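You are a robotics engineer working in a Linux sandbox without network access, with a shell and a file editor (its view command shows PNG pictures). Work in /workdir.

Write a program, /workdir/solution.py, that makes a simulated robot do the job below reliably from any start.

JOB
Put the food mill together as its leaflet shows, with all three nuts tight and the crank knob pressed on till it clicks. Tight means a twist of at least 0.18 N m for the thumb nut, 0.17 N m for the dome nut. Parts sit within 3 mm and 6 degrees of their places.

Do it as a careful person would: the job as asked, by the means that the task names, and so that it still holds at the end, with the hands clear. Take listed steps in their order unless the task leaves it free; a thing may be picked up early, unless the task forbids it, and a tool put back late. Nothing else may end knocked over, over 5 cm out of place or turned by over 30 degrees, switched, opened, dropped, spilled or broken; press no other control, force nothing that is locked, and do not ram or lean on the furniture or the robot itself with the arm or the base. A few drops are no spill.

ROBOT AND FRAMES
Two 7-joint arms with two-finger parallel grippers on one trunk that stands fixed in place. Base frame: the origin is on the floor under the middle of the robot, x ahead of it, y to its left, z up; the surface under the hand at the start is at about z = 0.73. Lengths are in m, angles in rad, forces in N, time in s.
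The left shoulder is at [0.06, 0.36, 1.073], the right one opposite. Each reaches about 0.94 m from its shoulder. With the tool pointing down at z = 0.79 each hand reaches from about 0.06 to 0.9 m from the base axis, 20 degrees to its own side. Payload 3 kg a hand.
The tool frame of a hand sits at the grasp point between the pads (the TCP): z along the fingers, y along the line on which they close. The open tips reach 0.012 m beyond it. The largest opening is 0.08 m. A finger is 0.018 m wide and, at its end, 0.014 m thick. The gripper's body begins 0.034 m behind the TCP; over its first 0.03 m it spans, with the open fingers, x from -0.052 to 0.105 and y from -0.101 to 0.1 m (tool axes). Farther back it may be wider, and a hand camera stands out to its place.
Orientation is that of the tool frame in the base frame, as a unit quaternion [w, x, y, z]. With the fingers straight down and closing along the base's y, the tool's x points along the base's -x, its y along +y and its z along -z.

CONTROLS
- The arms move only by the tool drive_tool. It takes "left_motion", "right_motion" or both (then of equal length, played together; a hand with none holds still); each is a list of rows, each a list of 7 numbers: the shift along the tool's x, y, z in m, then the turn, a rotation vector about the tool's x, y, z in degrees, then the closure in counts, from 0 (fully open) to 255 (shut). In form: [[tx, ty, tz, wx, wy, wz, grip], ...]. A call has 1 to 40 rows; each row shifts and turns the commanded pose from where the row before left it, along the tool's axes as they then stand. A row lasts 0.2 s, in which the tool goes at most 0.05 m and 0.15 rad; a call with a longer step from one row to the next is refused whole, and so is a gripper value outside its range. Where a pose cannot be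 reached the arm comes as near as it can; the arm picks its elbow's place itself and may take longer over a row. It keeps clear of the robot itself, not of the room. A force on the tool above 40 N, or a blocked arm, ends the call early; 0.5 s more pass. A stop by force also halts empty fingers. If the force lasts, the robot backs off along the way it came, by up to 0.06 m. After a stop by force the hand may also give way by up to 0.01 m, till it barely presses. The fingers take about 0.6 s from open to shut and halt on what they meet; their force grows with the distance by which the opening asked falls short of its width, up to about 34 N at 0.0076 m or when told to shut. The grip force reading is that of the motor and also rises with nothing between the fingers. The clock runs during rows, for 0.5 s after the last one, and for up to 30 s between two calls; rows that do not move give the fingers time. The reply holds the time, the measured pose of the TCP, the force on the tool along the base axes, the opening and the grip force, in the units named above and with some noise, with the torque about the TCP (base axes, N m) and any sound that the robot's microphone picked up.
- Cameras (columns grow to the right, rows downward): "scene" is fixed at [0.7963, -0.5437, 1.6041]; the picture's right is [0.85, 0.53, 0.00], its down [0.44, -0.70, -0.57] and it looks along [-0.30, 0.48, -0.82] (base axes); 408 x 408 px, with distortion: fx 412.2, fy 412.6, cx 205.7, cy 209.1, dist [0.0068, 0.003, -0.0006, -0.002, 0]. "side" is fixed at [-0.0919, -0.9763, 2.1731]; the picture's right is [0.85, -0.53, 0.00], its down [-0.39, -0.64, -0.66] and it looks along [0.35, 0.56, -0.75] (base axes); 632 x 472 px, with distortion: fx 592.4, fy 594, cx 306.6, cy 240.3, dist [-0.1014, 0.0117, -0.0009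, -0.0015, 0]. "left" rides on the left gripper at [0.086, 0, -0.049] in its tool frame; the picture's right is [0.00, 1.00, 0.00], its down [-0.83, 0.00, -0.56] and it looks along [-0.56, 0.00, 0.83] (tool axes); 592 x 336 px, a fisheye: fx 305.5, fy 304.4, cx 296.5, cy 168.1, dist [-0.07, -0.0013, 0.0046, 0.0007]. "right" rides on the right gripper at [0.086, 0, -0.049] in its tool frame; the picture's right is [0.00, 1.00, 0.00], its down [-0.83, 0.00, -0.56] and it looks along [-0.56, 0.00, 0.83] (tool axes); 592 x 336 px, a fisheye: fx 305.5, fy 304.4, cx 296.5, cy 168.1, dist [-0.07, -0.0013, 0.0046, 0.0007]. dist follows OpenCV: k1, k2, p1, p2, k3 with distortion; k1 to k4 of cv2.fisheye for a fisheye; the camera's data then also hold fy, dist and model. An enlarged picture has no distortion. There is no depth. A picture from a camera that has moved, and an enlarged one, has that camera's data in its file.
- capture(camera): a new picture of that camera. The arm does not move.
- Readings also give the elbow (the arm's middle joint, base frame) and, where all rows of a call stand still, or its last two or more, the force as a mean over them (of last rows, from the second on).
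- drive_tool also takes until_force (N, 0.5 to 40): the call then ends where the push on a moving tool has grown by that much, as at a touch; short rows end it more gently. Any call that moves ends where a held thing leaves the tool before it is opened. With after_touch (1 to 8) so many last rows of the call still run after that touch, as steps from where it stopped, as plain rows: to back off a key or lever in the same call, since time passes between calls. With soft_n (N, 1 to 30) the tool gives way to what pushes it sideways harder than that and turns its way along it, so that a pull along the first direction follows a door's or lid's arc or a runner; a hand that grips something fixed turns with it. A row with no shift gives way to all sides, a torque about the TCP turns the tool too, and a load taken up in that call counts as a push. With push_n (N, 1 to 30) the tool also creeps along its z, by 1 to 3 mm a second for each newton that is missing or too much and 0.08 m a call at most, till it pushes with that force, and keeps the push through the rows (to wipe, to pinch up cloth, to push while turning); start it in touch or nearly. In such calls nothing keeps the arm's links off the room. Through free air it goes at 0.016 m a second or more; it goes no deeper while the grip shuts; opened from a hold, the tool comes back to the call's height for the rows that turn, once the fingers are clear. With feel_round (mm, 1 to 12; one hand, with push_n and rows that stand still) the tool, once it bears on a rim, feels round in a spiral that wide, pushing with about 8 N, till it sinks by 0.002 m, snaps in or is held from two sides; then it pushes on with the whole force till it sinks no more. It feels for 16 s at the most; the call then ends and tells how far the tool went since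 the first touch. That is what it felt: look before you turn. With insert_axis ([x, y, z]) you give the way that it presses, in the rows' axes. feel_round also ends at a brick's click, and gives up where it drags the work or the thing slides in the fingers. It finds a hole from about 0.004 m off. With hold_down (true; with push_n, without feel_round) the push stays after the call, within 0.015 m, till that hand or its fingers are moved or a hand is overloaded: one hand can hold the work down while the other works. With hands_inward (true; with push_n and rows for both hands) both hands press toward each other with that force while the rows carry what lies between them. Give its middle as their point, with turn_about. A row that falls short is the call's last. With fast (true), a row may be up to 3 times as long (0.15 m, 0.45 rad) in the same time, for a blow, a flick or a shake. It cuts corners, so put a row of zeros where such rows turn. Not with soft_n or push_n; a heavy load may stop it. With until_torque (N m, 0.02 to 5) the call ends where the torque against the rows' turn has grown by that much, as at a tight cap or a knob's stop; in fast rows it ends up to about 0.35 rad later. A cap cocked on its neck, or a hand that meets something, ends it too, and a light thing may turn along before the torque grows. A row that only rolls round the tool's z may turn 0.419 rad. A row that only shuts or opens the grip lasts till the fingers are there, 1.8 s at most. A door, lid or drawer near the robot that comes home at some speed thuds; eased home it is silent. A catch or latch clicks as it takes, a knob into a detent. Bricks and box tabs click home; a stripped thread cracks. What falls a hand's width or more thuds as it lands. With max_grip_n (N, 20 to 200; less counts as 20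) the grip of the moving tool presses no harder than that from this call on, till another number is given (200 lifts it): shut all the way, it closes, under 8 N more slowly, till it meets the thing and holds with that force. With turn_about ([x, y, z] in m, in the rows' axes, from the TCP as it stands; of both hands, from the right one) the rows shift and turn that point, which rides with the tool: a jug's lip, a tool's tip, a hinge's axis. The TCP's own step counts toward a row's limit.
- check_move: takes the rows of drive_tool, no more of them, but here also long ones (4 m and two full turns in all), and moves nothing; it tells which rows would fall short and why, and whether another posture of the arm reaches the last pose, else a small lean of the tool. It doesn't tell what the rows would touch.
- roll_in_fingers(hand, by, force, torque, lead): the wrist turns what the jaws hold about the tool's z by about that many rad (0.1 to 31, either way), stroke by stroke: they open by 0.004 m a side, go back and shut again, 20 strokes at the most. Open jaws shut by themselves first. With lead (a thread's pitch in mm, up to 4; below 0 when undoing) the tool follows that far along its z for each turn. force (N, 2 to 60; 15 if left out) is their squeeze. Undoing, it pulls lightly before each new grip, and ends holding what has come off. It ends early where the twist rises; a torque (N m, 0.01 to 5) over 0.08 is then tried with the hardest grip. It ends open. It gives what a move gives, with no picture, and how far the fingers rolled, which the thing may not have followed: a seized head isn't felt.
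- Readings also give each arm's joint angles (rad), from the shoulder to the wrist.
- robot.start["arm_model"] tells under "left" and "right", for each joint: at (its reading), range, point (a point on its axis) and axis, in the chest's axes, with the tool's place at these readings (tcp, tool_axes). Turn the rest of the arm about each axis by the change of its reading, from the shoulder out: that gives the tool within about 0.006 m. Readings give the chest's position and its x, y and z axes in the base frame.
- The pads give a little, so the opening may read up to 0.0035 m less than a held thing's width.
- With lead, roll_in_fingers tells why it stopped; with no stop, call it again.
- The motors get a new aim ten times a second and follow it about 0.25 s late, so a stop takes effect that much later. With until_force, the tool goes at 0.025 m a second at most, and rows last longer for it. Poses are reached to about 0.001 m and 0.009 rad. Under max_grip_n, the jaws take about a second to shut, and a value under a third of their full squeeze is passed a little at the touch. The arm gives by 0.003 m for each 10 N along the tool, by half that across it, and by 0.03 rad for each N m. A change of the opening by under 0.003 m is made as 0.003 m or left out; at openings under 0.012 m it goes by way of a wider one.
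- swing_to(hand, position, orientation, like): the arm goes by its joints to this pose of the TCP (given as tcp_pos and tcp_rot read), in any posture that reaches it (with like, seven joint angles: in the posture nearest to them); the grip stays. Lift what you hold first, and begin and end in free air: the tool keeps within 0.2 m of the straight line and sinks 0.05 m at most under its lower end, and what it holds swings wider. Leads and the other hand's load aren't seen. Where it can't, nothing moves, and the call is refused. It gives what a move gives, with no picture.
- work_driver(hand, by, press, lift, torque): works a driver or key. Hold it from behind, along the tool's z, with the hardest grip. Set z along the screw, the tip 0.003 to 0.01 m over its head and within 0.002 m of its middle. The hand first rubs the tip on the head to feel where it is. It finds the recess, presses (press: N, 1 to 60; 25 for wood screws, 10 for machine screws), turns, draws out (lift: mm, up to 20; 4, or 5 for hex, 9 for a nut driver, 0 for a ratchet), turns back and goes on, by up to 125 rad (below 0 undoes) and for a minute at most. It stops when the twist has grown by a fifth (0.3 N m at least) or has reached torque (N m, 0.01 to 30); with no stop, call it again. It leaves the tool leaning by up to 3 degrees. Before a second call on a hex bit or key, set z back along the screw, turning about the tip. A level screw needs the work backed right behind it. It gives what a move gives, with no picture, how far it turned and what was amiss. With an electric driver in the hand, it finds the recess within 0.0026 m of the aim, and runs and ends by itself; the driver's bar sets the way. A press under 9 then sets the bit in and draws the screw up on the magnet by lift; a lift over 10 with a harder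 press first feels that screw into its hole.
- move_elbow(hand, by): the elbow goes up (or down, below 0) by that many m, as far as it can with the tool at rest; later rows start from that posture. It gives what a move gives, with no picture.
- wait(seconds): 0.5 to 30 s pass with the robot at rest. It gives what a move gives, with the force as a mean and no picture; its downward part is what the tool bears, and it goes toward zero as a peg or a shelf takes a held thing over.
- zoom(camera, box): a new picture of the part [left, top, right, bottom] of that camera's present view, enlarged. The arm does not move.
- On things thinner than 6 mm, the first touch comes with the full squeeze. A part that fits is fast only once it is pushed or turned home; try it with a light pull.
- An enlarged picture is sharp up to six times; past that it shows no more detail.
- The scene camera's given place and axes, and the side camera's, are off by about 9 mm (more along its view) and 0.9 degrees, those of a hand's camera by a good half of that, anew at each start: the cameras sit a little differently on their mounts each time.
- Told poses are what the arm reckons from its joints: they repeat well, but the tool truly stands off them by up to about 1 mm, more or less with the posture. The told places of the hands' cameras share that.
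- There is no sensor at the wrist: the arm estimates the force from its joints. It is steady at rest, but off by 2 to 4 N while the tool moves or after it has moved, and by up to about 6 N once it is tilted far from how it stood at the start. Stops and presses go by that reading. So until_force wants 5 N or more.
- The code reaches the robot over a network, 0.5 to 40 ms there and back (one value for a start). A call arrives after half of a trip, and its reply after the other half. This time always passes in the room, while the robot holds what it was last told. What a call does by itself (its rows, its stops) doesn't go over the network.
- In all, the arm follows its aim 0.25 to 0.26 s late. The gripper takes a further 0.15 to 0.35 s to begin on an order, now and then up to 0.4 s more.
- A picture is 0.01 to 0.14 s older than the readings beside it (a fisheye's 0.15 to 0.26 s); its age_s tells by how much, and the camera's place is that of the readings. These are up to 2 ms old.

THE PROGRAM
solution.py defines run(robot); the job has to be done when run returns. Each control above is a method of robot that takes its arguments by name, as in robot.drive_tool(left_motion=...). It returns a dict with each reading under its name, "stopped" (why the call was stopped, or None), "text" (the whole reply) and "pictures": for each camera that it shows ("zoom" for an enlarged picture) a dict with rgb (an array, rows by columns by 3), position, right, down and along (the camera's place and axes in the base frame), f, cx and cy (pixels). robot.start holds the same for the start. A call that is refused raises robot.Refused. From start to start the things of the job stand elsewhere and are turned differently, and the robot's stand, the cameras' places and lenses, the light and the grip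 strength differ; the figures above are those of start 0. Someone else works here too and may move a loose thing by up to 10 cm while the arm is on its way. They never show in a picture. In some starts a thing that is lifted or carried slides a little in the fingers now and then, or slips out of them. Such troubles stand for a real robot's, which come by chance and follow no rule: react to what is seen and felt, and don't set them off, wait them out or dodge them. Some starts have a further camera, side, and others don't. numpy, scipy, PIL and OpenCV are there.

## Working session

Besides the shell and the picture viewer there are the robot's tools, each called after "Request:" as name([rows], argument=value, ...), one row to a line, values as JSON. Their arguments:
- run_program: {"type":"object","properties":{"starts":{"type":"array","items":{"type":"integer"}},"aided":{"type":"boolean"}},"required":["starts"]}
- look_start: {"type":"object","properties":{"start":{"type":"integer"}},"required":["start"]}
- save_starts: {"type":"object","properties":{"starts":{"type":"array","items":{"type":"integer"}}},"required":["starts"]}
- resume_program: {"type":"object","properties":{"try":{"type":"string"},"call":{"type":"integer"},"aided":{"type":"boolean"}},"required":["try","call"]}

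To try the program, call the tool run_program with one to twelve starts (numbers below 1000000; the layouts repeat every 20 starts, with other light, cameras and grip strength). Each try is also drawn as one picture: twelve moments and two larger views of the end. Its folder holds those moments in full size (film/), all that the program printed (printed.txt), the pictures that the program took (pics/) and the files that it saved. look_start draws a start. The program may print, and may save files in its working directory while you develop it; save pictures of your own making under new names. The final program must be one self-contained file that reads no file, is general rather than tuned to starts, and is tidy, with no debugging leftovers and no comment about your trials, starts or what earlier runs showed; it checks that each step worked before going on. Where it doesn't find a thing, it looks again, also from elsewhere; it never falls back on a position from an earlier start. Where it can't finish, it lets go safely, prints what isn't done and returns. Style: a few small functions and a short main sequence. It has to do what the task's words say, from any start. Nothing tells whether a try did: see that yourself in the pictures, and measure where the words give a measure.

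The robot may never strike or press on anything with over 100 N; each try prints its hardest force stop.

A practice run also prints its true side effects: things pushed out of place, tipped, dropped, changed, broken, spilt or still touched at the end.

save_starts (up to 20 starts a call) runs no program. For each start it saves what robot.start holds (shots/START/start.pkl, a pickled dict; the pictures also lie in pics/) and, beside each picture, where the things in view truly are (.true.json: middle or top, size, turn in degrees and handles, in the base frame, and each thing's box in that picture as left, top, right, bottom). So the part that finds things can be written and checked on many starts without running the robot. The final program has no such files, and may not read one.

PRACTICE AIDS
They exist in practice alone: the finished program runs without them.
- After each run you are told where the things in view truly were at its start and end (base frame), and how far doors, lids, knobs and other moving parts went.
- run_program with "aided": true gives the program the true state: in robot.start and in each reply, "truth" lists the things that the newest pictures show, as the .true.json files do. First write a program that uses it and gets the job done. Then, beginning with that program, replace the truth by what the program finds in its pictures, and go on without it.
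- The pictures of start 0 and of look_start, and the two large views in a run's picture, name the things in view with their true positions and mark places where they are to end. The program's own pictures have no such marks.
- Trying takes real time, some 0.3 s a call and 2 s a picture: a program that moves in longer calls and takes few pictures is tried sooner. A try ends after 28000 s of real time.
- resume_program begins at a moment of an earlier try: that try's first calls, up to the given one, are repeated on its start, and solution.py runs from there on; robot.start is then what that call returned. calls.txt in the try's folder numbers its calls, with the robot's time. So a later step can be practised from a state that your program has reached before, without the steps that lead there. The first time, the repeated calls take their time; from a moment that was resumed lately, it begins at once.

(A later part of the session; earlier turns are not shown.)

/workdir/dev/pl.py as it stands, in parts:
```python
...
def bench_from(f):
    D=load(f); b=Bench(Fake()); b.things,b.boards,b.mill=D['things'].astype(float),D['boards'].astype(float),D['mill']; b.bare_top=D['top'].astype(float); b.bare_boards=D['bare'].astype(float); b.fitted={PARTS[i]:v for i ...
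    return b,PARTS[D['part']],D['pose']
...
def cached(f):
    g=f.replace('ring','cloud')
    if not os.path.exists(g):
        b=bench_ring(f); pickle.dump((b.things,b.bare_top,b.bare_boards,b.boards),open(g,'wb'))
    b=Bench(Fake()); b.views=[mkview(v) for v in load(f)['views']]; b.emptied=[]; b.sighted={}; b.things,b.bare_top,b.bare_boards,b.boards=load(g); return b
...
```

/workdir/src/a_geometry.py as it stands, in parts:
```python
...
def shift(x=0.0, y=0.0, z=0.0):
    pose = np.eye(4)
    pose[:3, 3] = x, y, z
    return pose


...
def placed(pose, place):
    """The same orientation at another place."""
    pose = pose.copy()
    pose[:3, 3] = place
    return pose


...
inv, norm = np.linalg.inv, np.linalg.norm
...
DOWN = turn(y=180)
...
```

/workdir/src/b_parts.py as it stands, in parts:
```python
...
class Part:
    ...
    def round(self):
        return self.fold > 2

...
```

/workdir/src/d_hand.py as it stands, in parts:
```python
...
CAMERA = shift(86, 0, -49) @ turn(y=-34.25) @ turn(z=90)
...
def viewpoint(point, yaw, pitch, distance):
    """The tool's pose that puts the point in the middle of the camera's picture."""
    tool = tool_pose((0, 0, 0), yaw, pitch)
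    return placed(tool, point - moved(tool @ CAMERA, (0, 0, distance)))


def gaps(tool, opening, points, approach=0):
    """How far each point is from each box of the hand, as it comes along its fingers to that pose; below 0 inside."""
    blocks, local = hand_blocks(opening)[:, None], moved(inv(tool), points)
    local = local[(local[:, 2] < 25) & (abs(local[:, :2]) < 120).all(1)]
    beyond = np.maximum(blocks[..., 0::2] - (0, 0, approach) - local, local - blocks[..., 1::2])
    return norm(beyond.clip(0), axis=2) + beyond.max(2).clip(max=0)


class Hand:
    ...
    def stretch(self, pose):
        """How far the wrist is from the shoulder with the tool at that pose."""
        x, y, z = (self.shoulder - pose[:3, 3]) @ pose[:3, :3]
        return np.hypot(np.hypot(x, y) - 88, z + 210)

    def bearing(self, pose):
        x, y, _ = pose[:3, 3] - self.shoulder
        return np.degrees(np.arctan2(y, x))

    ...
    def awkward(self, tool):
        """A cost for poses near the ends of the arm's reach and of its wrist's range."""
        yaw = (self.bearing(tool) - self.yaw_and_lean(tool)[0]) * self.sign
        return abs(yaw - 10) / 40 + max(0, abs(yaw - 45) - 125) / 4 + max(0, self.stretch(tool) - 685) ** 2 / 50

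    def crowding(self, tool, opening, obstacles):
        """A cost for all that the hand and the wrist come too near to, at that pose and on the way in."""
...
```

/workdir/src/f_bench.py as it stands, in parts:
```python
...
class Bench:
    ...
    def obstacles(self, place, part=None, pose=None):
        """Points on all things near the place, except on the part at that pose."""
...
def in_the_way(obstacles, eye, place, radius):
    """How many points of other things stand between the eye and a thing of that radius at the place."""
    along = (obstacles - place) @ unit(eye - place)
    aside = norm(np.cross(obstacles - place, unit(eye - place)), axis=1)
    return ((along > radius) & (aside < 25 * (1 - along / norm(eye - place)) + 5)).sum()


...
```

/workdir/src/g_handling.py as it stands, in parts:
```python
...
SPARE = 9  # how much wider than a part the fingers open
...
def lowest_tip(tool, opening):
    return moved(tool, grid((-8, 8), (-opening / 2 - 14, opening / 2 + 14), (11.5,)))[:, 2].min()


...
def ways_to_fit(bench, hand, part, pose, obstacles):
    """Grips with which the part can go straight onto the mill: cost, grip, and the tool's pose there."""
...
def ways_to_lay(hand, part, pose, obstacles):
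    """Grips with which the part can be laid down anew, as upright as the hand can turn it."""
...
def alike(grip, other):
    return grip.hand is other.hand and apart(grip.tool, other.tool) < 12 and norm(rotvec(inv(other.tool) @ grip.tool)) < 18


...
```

View /workdir/v/a.png

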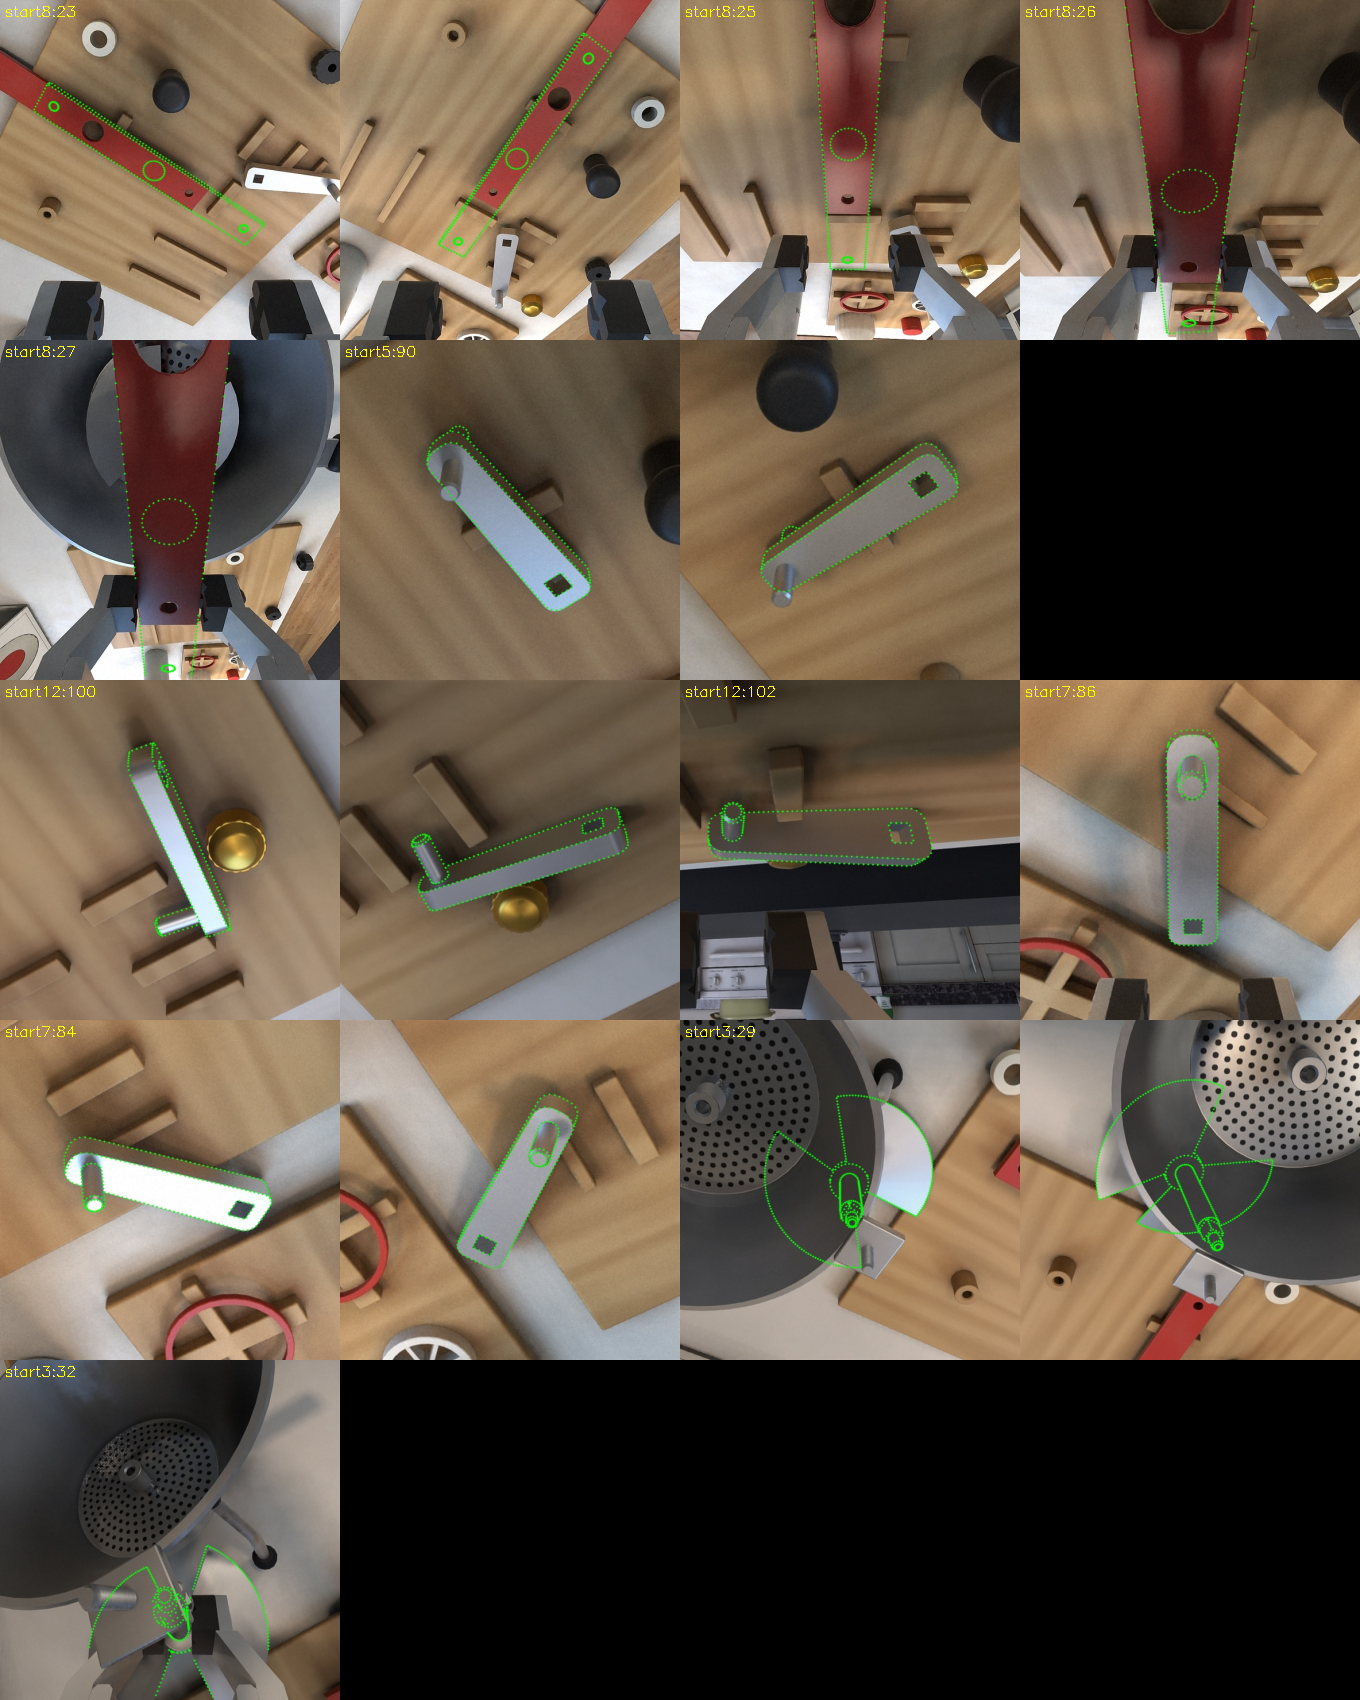

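```bash
cd /workdir/dev && awk '$2>=1149 && $2<=1199' ../runs/023_start12/calls.txt | tr '\n' ';' | cut -c1-1500; echo; cat > t35.py <<'E'
from pl import *
for run,ring,pl,c,r in [('023_start12',83,92,(466,149,755),66),('023_start6',135,None,(378,156,752),44)]:
    b=cached(f'/workdir/runs/{run}/ring{ring:03d}.pkl'); o,_,_=bench_from(sorted(glob.glob(f'/workdir/runs/{run}/plan*.pkl'))[-1]); b.mill,b.fitted=o.mill,o.fitted
    pose=shift(*c); place=pose[:3,3]; obstacles=b.obstacles(place); hand=b.right; print(run,hand.stretch(placed(DOWN,place)))
    for yaw in hand.bearing(pose)+np.arange(-150,181,30):
        tool=viewpoint(place,yaw,5,330 if r>45 else 210)
        print('  %.0f stretch %.0f awk %.1f crowd %.1f blocked %d'%(yaw,hand.stretch(tool),hand.awkward(tool),hand.crowding(shift(z=-20)@tool,80,obstacles),in_the_way(obstacles,(tool@CAMERA)[:3,3],place,r)),tool[:3,3].round())
for f in ['023_start12/plan101','023_start7/plan085']:
    b,part,pose=bench_from(f'/workdir/runs/{f}.pkl'); obs=b.obstacles(pose[:3,3],part,pose); hand=b.right; print(f)
    W=sorted([*ways_to_lay(hand,part,pose,obs),*ways_to_fit(b,hand,part,pose,obs)],key=lambda w:w[0]); shown=[]
    for c,g,goal in W:
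        if any(alike(g,o) for o in shown): continue
        shown.append(g); G=gaps(g.tool,g.width+SPARE,obs,50); C=((1-G/np.array([3]*6+[10]*5)[:,None]).clip(0)**2)
        print('  %s cost %.0f grip %.0f w %d skew %d cant %d'%('lay' if goal is None else 'fit',c,g.cost,g.width,g.skew,g.cant),C.sum(1).round(),'min',G[:6].min().round(1),'tip',lowest_tip(g.tool,g.width+SPARE).round(1),inv(g.held)[:3,3].round())
        if len(shown)>9: break
E
OMP_NUM_THREADS=1 OPENBLAS_NUM_THREADS=1 python t35.py
```

```text
446 1149.2 s drive_tool;447 1149.2 s zoom;448 1149.3 s zoom;449 1179.3 s check_move;450 1183.6 s drive_tool;451 1183.6 s zoom;452 1183.6 s check_move;453 1183.7 s check_move;454 1183.7 s check_move;455 1183.7 s check_move;456 1183.7 s check_move;457 1183.7 s check_move;458 1183.7 s check_move;459 1183.7 s check_move;460 1183.7 s check_move;461 1183.7 s check_move;462 1183.7 s check_move;463 1183.7 s check_move;464 1183.7 s check_move;465 1183.7 s check_move;466 1188.7 s drive_tool;467 1188.7 s check_move;468 1193.4 s drive_tool;469 1193.4 s zoom;470 1193.5 s check_move;471 1193.5 s check_move;472 1197.8 s drive_tool;473 1197.8 s zoom;

board [529.81   0.9  739.59]/[0. 0. 0.] 0.8129046862952403
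023_start12 573.3527017301757
  -99 stretch 628 awk 22.4 crowd 0.0 blocked 0 [478. 228. 987.]
  -69 stretch 608 awk 14.8 crowd 0.0 blocked 0 [437. 223. 987.]
  -39 stretch 579 awk 6.9 crowd 0.0 blocked 0 [404. 199. 987.]
  -9 stretch 549 awk 1.9 crowd 0.0 blocked 0 [387. 161. 987.]
  21 stretch 527 awk 1.1 crowd 0.0 blocked 0 [392. 120. 987.]
  51 stretch 519 awk 0.2 crowd 0.0 blocked 0 [416.  87. 987.]
  81 stretch 527 awk 0.6 crowd 0.0 blocked 0 [454.  70. 987.]
  111 stretch 549 awk 1.4 crowd 0.0 blocked 0 [495.  75. 987.]
  141 stretch 579 awk 2.2 crowd 0.0 blocked 0 [528.  99. 987.]
  171 stretch 608 awk 2.9 crowd 0.0 blocked 0 [545. 137. 987.]
  201 stretch 628 awk 3.6 crowd 0.0 blocked 0 [540. 178. 987.]
  231 stretch 635 awk 6.7 crowd 0.0 blocked 0 [516. 211. 987.]
board [480.29 149.06 739.17]/[-0. -0.  0.] 0.7923975283552439
023_start6 529.875543083841
  -92 stretch 521 awk 21.8 crowd 0.0 blocked 0 [379. 177. 879.]
  -62 stretch 520 awk 13.7 crowd 0.0 blocked 0 [368. 175. 879.]
  -32 stretch 518 awk 5.6 crowd 0.0 blocked 0 [360. 167. 879.]
  -2 stretch 517 awk 1.8 crowd 0.0 blocked 0 [357. 157. 879.]
  28 stretch 516 awk 1.0 crowd 0.0 blocked 0 [359. 146. 879.]
  58 stretch 516 awk 0.2 crowd 0.0 blocked 0 [367. 138. 879.]
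  88 stretch 516 awk 0.5 crowd 0.0 blocked 0 [377. 135. 879.]
  118 stretch 517 awk 1.3 crowd 0.0 blocked 0 [388. 137. 879.]
  148 stretch 518 awk 2.1 crowd 0.0 blocked 0 [396. 145. 879.]
  178 stretch 520 awk 2.8 crowd 0.0 blocked 0 [399. 155. 879.]
  208 stretch 521 awk 3.5 crowd 0.0 blocked 0 [397. 166. 879.]
  238 stretch 521 awk 6.8 crowd 0.0 blocked 0 [389. 174. 879.]
023_start12/plan101
  lay cost 96 grip 47 w 8 skew 60 cant 0 [ 7.  0.  0. 10.  0.  0.  0.  0. 14.  0.  0.] min -2.9 tip 744.0 [35. 10. 15.]
  lay cost 97 grip 47 w 8 skew -40 cant 0 [ 9.  0.  0.  6.  0.  0.  0. 12.  0.  0.  0.] min -2.3 tip 744.0 [35. 10. 17.]
  lay cost 118 grip 56 w 8 skew 70 cant 16 [15.  0.  0.  0.  0.  0.  0.  0.  0.  0.  0.] min -2.8 tip 743.1 [33. 13. 13.]
  lay cost 121 grip 35 w 8 skew 80 cant 0 [ 8.  0.  0. 16.  0.  0.  0.  0.  0.  0.  0.] min -1.9 tip 745.4 [35. 10. 12.]
  lay cost 130 grip 67 w 8 skew -50 cant -16 [ 0.  0.  0. 24.  0.  0.  0.  0.  0.  0.  0.] min -4.7 tip 739.9 [34. 11. 16.]
  lay cost 134 grip 70 w 8 skew -50 cant -16 [25.  0.  0.  1.  0.  0.  2.  0.  0.  0.  0.] min -4.7 tip 740.1 [37. 11. 16.]
  lay cost 134 grip 70 w 8 skew -50 cant 16 [ 3.  0.  0. 30.  0.  0.  0.  0.  0.  0.  0.] min -4.8 tip 740.3 [33. 10. 16.]
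  lay cost 139 grip 77 w 8 skew 70 cant -16 [ 0.  0.  0. 38.  0.  0.  0.  0.  0.  0.  0.] min -5.4 tip 739.8 [36. 11. 13.]
  lay cost 139 grip 32 w 8 skew -60 cant 0 [10.  0.  0.  7.  0.  0.  0.  0.  0.  0.  0.] min -2.9 tip 744.0 [35. 10. 15.]
  lay cost 181 grip 34 w 8 skew -80 cant 0 [16.  0.  0.  8.  0.  0.  0.  0.  0.  0.  0.] min -1.9 tip 745.4 [35. 10. 12.]
023_start7/plan085
  fit cost 24 grip 21 w 21 skew 0 cant 0 [0. 0. 0. 4. 0. 0. 2. 0. 0. 0. 0.] min -1.3 tip 735.9 [-26.  -0.   7.]
  fit cost 32 grip 32 w 21 skew 0 cant 0 [4. 0. 0. 0. 0. 0. 2. 0. 0. 0. 0.] min -1.3 tip 735.9 [-26.  -0.   7.]
  lay cost 44 grip 4 w 8 skew 0 cant 0 [0. 0. 0. 0. 0. 0. 0. 0. 0. 0. 0.] min 39.8 tip 763.0 [35.  0. 18.]
  lay cost 46 grip 2 w 8 skew -20 cant 0 [0. 0. 0. 0. 0. 0. 0. 0. 0. 0. 0.] min 46.2 tip 764.2 [37. -1. 18.]
  lay cost 46 grip 6 w 8 skew 0 cant 0 [0. 0. 0. 0. 0. 0. 0. 0. 0. 0. 0.] min 34.3 tip 761.4 [35. -0. 18.]
  lay cost 48 grip 5 w 8 skew -20 cant 0 [0. 0. 0. 0. 0. 0. 0. 0. 0. 0. 0.] min 17.5 tip 762.2 [36. -2. 18.]
  lay cost 49 grip 9 w 8 skew 0 cant 0 [0. 0. 0. 0. 0. 0. 0. 0. 0. 0. 0.] min 25.4 tip 759.8 [35.  0. 18.]
  lay cost 51 grip 8 w 8 skew -20 cant 0 [0. 0. 0. 0. 0. 0. 0. 0. 0. 0. 0.] min 42.2 tip 761.2 [37. -0. 18.]
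  lay cost 52 grip 12 w 8 skew 0 cant 0 [0. 0. 0. 0. 0. 0. 0. 0. 0. 0. 0.] min 24.8 tip 759.6 [35. -0. 19.]
  lay cost 52 grip 12 w 8 skew 0 cant 0 [0. 0. 0. 0. 0. 0. 0. 0. 0. 0. 0.] min 26.0 tip 759.7 [35. -0. 19.]
```

```bash
cd /workdir && wc -l src/*.py && cat src/a_geometry.py src/b_parts.py
```

```text
  150 src/a_geometry.py
  107 src/b_parts.py
  160 src/c_vision.py
  201 src/d_hand.py
  156 src/e_survey.py
  208 src/f_bench.py
  235 src/g_handling.py
  147 src/h_steps.py
 1364 total
"""Assembles the food mill in the order of its leaflet.

Every part is found by fitting the edges of its model to pictures of the hand cameras.
Lengths are in mm, angles in degrees, and poses are 4 x 4 matrices in the base frame.
"""
import itertools
from contextlib import suppress
from dataclasses import dataclass, replace
from functools import cached_property, reduce

import cv2
import numpy as np
from scipy import ndimage
from scipy.spatial import cKDTree
from scipy.spatial.transform import Rotation


class Trouble(Exception):
    """A step did not work."""


# ---------------------------------------------------------------- poses

def shift(x=0.0, y=0.0, z=0.0):
    pose = np.eye(4)
    pose[:3, 3] = x, y, z
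    return pose


def turn(x=0.0, y=0.0, z=0.0):
    """The turn by a rotation vector."""
    pose = np.eye(4)
    pose[:3, :3] = Rotation.from_rotvec([x, y, z], degrees=True).as_matrix()
    return pose


def rotvec(pose):
    return Rotation.from_matrix(pose[:3, :3]).as_rotvec(degrees=True)


def placed(pose, place):
    """The same orientation at another place."""
    pose = pose.copy()
    pose[:3, 3] = place
    return pose


def moved(pose, points):
    return np.asarray(points) @ pose[:3, :3].T + pose[:3, 3]


def apart(pose, other):
    return norm(pose[:3, 3] - other[:3, 3])


def unit(vectors):
    return vectors / (np.linalg.norm(vectors, axis=-1, keepdims=True) + 1e-12)


def angle(a, b):
    return np.degrees(np.arccos(np.clip(np.dot(a, b), -1, 1)))


def tipping(a, b):
    """The least turn from one direction to another."""
    return turn(*unit(np.cross(a, b)) * angle(a, b))


def grid(*axes):
    return np.stack(np.meshgrid(*axes, indexing='ij'), -1).reshape(-1, len(axes)).astype(float)


inv, norm = np.linalg.inv, np.linalg.norm
UP = np.array([0.0, 0.0, 1.0])
DOWN = turn(y=180)


# ---------------------------------------------------------------- models

def sheet(net):
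    """The triangles of a net of points."""
    a, b, c, d = net[:-1, :-1], net[1:, :-1], net[1:, 1:], net[:-1, 1:]
    faces = np.concatenate([np.stack(corners, 2).reshape(-1, 3, 3) for corners in ((a, b, c), (a, c, d))])
    return faces[norm(np.cross(faces[:, 1] - faces[:, 0], faces[:, 2] - faces[:, 0]), axis=1) > 1e-6]


def loft(outline, profile, x=0.0, y=0.0):
    """A closed outline, scaled and raised by each (scale, height) of the profile."""
    ring = np.array([*outline, outline[0]], float)
    return sheet(np.array([np.c_[ring * scale + (x, y), np.full(len(ring), z)] for scale, z in profile]))


def lathe(profile, x=0.0, y=0.0, sides=32):
    around = (np.arange(sides) + 0.5) * 2 * np.pi / sides
    return loft(np.c_[np.cos(around), np.sin(around)] * (1 + 3.3 / sides ** 2), profile, x, y)


def prism(outline, low, high, x=0.0, y=0.0):
    return loft(outline, [(0, low), (1, low), (1, high), (0, high)], x, y)


def block(x0, x1, y0, y1, z0, z1):
    corners = np.array([(-1, -1), (1, -1), (1, 1), (-1, 1)]) * ((x1 - x0) / 2, (y1 - y0) / 2)
    return prism(corners, z0, z1, (x0 + x1) / 2, (y0 + y1) / 2)


class Shape:
    """A model: its triangles, and points along every edge that can show in a picture."""

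    def __init__(self, *solids, wires=(), spacing=2.0):
        self.faces = np.concatenate([np.zeros((0, 3, 3)), *solids])
        edges = {(tuple(a), tuple(b)): [] for a, b in wires}
        for face in self.faces.round(5).tolist():
            for a, b, c in (face, face[1:] + face[:1], face[2:] + face[:2]):
                edges.setdefault(tuple(sorted((tuple(a), tuple(b)))), []).append(c)
        rows = []
        for (a, b), tips in edges.items():
            a, b = np.array(a), np.array(b)
            along, length = unit(b - a), norm(b - a)
            wings = np.array((tips * 2)[:2] if tips else [a, a]) - a
            wings = unit(wings - np.outer(wings @ along, along))
            bend = 180 - angle(*wings)
            count = max(1, round(length / spacing)) * (bend > 1)
            rows += [(a + (b - a) * (i + 0.5) / count, along, wings, bend > 38, length / count) for i in range(count)]
        self.points, self.tangents, self.wings, self.sharp, self.lengths = map(np.array, zip(*rows))
        self.radius = norm(self.points, axis=1).max()

    def edges(self, pose, eye, screens=()):
        """The creases and outlines that the eye sees: points, directions and lengths."""
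        local = moved(inv(pose), eye)
        sides = np.einsum('ij,ikj->ik', np.cross(self.tangents, self.points - local), self.wings)
        shown = np.flatnonzero(self.sharp | (sides[:, 0] * sides[:, 1] > 0))
        points = moved(pose, self.points[shown])
        seen = ~hidden(points, eye, np.concatenate([moved(pose, self.faces), *screens]))
        return points[seen], self.tangents[shown[seen]] @ pose[:3, :3].T, self.lengths[shown[seen]]


def hidden(points, eye, faces):
    """Which points lie behind one of the triangles."""
    faces = faces - eye
    planes = np.cross(faces, np.roll(faces, -1, axis=1))
    volume = np.einsum('ij,ij->i', planes[:, 0], faces[:, 2])
    usable = np.abs(volume) > 1e-3
    a, b, c = (planes[usable] / volume[usable, None, None]).transpose(1, 0, 2)
    rays = points - eye
    rays -= 0.4 * unit(rays)
    u, v, w = rays @ a.T, rays @ b.T, rays @ c.T
    return ((u >= 0) & (v >= 0) & (w >= 0) & (u + v + w > 1)).any(axis=1)


# ---------------------------------------------------------------- the parts of the mill

def pin(radius, low, high, x=0.0, y=0.0):
    return lathe([(radius, low), (radius, high - 1.1), (radius - 1, high), (0, high)], x, y, 16)


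def blade(start):
    return sheet(np.array([[moved(turn(z=start + 130.5 * part), point)
                            for point in ((12, 0, -31), (55.9, 0, 29.5 * part - 47.2))]
                           for part in np.linspace(0, 1, 25)]))


def crank_outline():
    corners = [(38.8, 2.6), (-38.5, 5.3), (-38.5, -5.3), (38.8, -2.6)]
    return [moved(shift(*corner) @ turn(z=90 * k + step), (5.6, 0, 0))[:2]
            for k, corner in enumerate(corners) for step in np.linspace(0, 90, 5)]


def leaning(*tilts, step=20):
    """Orientations of a round part with its axis at those tilts."""
    return [turn(z=way) @ turn(y=tilt) for tilt in tilts
            for way in np.linspace(0, 360, max(1, round(360 / step * np.sin(np.radians(tilt)))), endpoint=False)]


def spun(step, span=360, tilts=((0, 0),)):
    """Orientations of a part that is not round, tilted by each roll and pitch."""
    return [turn(z=yaw) @ turn(y=pitch) @ turn(x=roll) for roll, pitch in tilts for yaw in np.arange(0, span, step)]


SQUARE = [(1, 1), (-1, 1), (-1, -1), (1, -1)]
LUGS = [block(-13.3, 13.3, side * 100.6 - 11.9, side * 100.6 + 11.9, 120, 123) for side in (-1, 1)]
STUDS = [pin(2.95, 123, 139, y=side * 100) for side in (-1, 1)]
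HOPPER = Shape(lathe([(51.7, 46), (51.7, 48.3), (60.9, 48.3), (88.7, 120), (91.9, 120), (63.3, 46), (51.7, 46)], sides=64),
               block(-178.5, -105.5, -11, 11, 105.4, 115.2), *LUGS, *STUDS, spacing=3)
DISC = Shape(lathe([(0, -2.5), (59.9, -2.5), (59.9, 0), (0, 0)], sides=64),
             lathe([(8.8, 0), (8.8, 15.9), (4.8, 15.9), (3.5, 14.7), (3.5, 2)]))
ROTOR = Shape(blade(0.5), blade(180.5), block(-3.9, 3.9, -3.9, 3.9, 36, 45.9), pin(2.95, 45.9, 55),
              lathe([(0, -50), (3.2, -50), (3.2, -35), (12.3, -35), (12.3, -26.3), (6, -26.3), (6, 36), (0, 36)]))
BAR = Shape(block(-112.7, 112.7, -13.7, 13.7, -5.9, 0),
            *[lathe([(radius, -5.9), (radius, 0)], x) for radius, x in ((3.8, -100), (9.45, 0), (3.8, 100))], spacing=3)
BARRED_HOPPER = Shape(HOPPER.faces, moved(shift(z=129) @ turn(z=90), BAR.faces), spacing=3)
BUSH = Shape(lathe([(6.4, 7.5), (12.45, 7.5), (12.45, -1), (9, -1), (9, -6.5), (8, -7.5), (6.4, -7.5), (6.4, 7.5)]))
THUMB_NUT = Shape(lathe([(3.3, 7.5), (12.7, 7.5), (12.7, -3.4), (7, -3.4), (7, -7.4), (3.3, -7.4), (3.3, 7.5)]))
CRANK = Shape(prism(crank_outline(), -9.9, 0), loft(SQUARE, [(4.27, -9.9), (4.27, 0)], -33), pin(4, 0, 20, 34.8))
DOME_NUT = Shape(lathe([(3.3, 2), (3.3, -8.5), (12.1, -8.5), (12.1, 2.2), (11.2, 2.3), (9.4, 5.6), (5.6, 7.6), (0, 8.4)]))
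KNOB = Shape(lathe([(0, -1), (4.25, -1), (4.25, -21), (10.9, -21), (10.9, -0.5), (13.9, 7.2), (13.8, 16),
                    (12.6, 18.5), (9.4, 20.6), (0, 20.6)]))
RIBS = [(120, 75, 4, 45), (70, 75, 4, 45), (-5, 60, 20, 5), (-5, -60, 20, 5), (-70, 110, 20, 3), (-70, 85, 20, 4),
        (-70, 45, 20, 5)]
PARTS_BOARD = Shape(block(-165, 165, -145, 145, -10, 0), lathe([(9, 0), (9, 18), (3.6, 18)], 95, -75, 16),
                    *[block(x - dx, x + dx, y - dy, y + dy, 0, 8) for x, y, dx, dy in RIBS], spacing=3)
TABLE, BOARD = 730.0, 740.0


@dataclass(eq=False)
class Part:
    """A part and how it is handled."""
    name: str
    shape: Shape
    tint: str
    sketches: list  # the orientations in which it is first looked for
    rests: list  # the orientations that it may lie in
    seat: np.ndarray  # its pose in the hopper's frame
    host: 'Part' = None  # the part that it sits on
    holds: list = ()  # where the pads may take it to fit it, and how wide it is there
    entry: float = 0  # how far over its seat it first meets the mill
    proud: float = 1.5  # how far over its seat it may stop when it is set on
    spare_holds: list = ()  # where else they may take it to lay it down anew
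    fold: int = 12  # in how many ways it fits its seat
    skew: int = 0  # how far the hand may lean against it while fitting it
    topples: int = 40  # the tilt beyond which it does not fall back on its foot
    floors: tuple = (TABLE, BOARD + 8)  # the range of heights that its lowest edge may have

    @property
    def round(self):
        return self.fold > 2

    @property
    def small(self):
        return self.shape.radius < 30


def holds(width, x, z, step=15):
    return [(shift(x, 0, z) @ turn(z=way), width) for way in range(0, 360, step)]


ROUGH, TUMBLED = leaning(0, 50, 90, 180, step=60), leaning(*range(0, 181, 18))
hopper = Part('hopper', HOPPER, 'grey', spun(360), spun(4), np.eye(4), fold=1, floors=(TABLE + 46,))
sieve_disc = Part('sieve disc', DISC, 'grey', leaning(0, 15, step=30), leaning(0, 8, 16, 24, step=12), shift(z=51),
                  hopper, holds(18, 0, 14), 70, skew=20)
paddle_rotor = Part('paddle rotor', ROTOR, 'grey', spun(20, 180) + spun(20, 360, [(0, 118)]),
                    spun(8, 180, grid((0, -20, 20), (0, -15, 15))) + spun(8, 360, grid((0, -10, 10), (108, 120))),
                    shift(z=102) @ turn(z=90), sieve_disc, holds(12, 0, 22), 15, fold=2, skew=20, topples=55)
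cross_bar = Part('cross bar', BAR, 'red', spun(4, 180), spun(3, 180, grid((0,), (0, -5, 5))), shift(z=129) @ turn(z=90),
                 hopper, holds(28, -30, -0.8, 180) + holds(28, 30, -0.8, 180), 34, fold=2, skew=10)
bearing_bush = Part('bearing bush', BUSH, 'white', ROUGH, TUMBLED, shift(z=130), hopper, holds(25, 0, 4.6), 34)
thumb_nuts = [Part('thumb nut', THUMB_NUT, 'black', ROUGH, TUMBLED, shift(0, y, 136.5), hopper, holds(25.5, 0, 1.5),
                   10, 6.4) for y in (100, -100)]
crank_arm = Part('crank arm', CRANK, 'grey', spun(10, 360) + spun(10, 180, [(90, 0)]),
                 spun(8, 360, [*grid((0, -20, 20, -90, 90), (0, -14, 14)), (0, -28), (0, 28), (0, -165)]),
                 shift(33, 0, 148), paddle_rotor, holds(21, -27, -3.5, 180), 19, fold=1,
                 spare_holds=holds(19, -5, -3.5, 180) + holds(18, 15, -3.5, 180) + holds(8, 34.8, 11, 30))
dome_nut = Part('dome nut', DOME_NUT, 'gold', ROUGH, TUMBLED, shift(z=156.5), paddle_rotor, holds(24.5, 0, -2.3), 9, 6.6)
crank_knob = Part('crank knob', KNOB, 'black', ROUGH, leaning(0, 65, 84, 105, 180, step=15), shift(67.8, 0, 169),
                  crank_arm, holds(28, 0, 11.5), 20, 3, topples=22)
```

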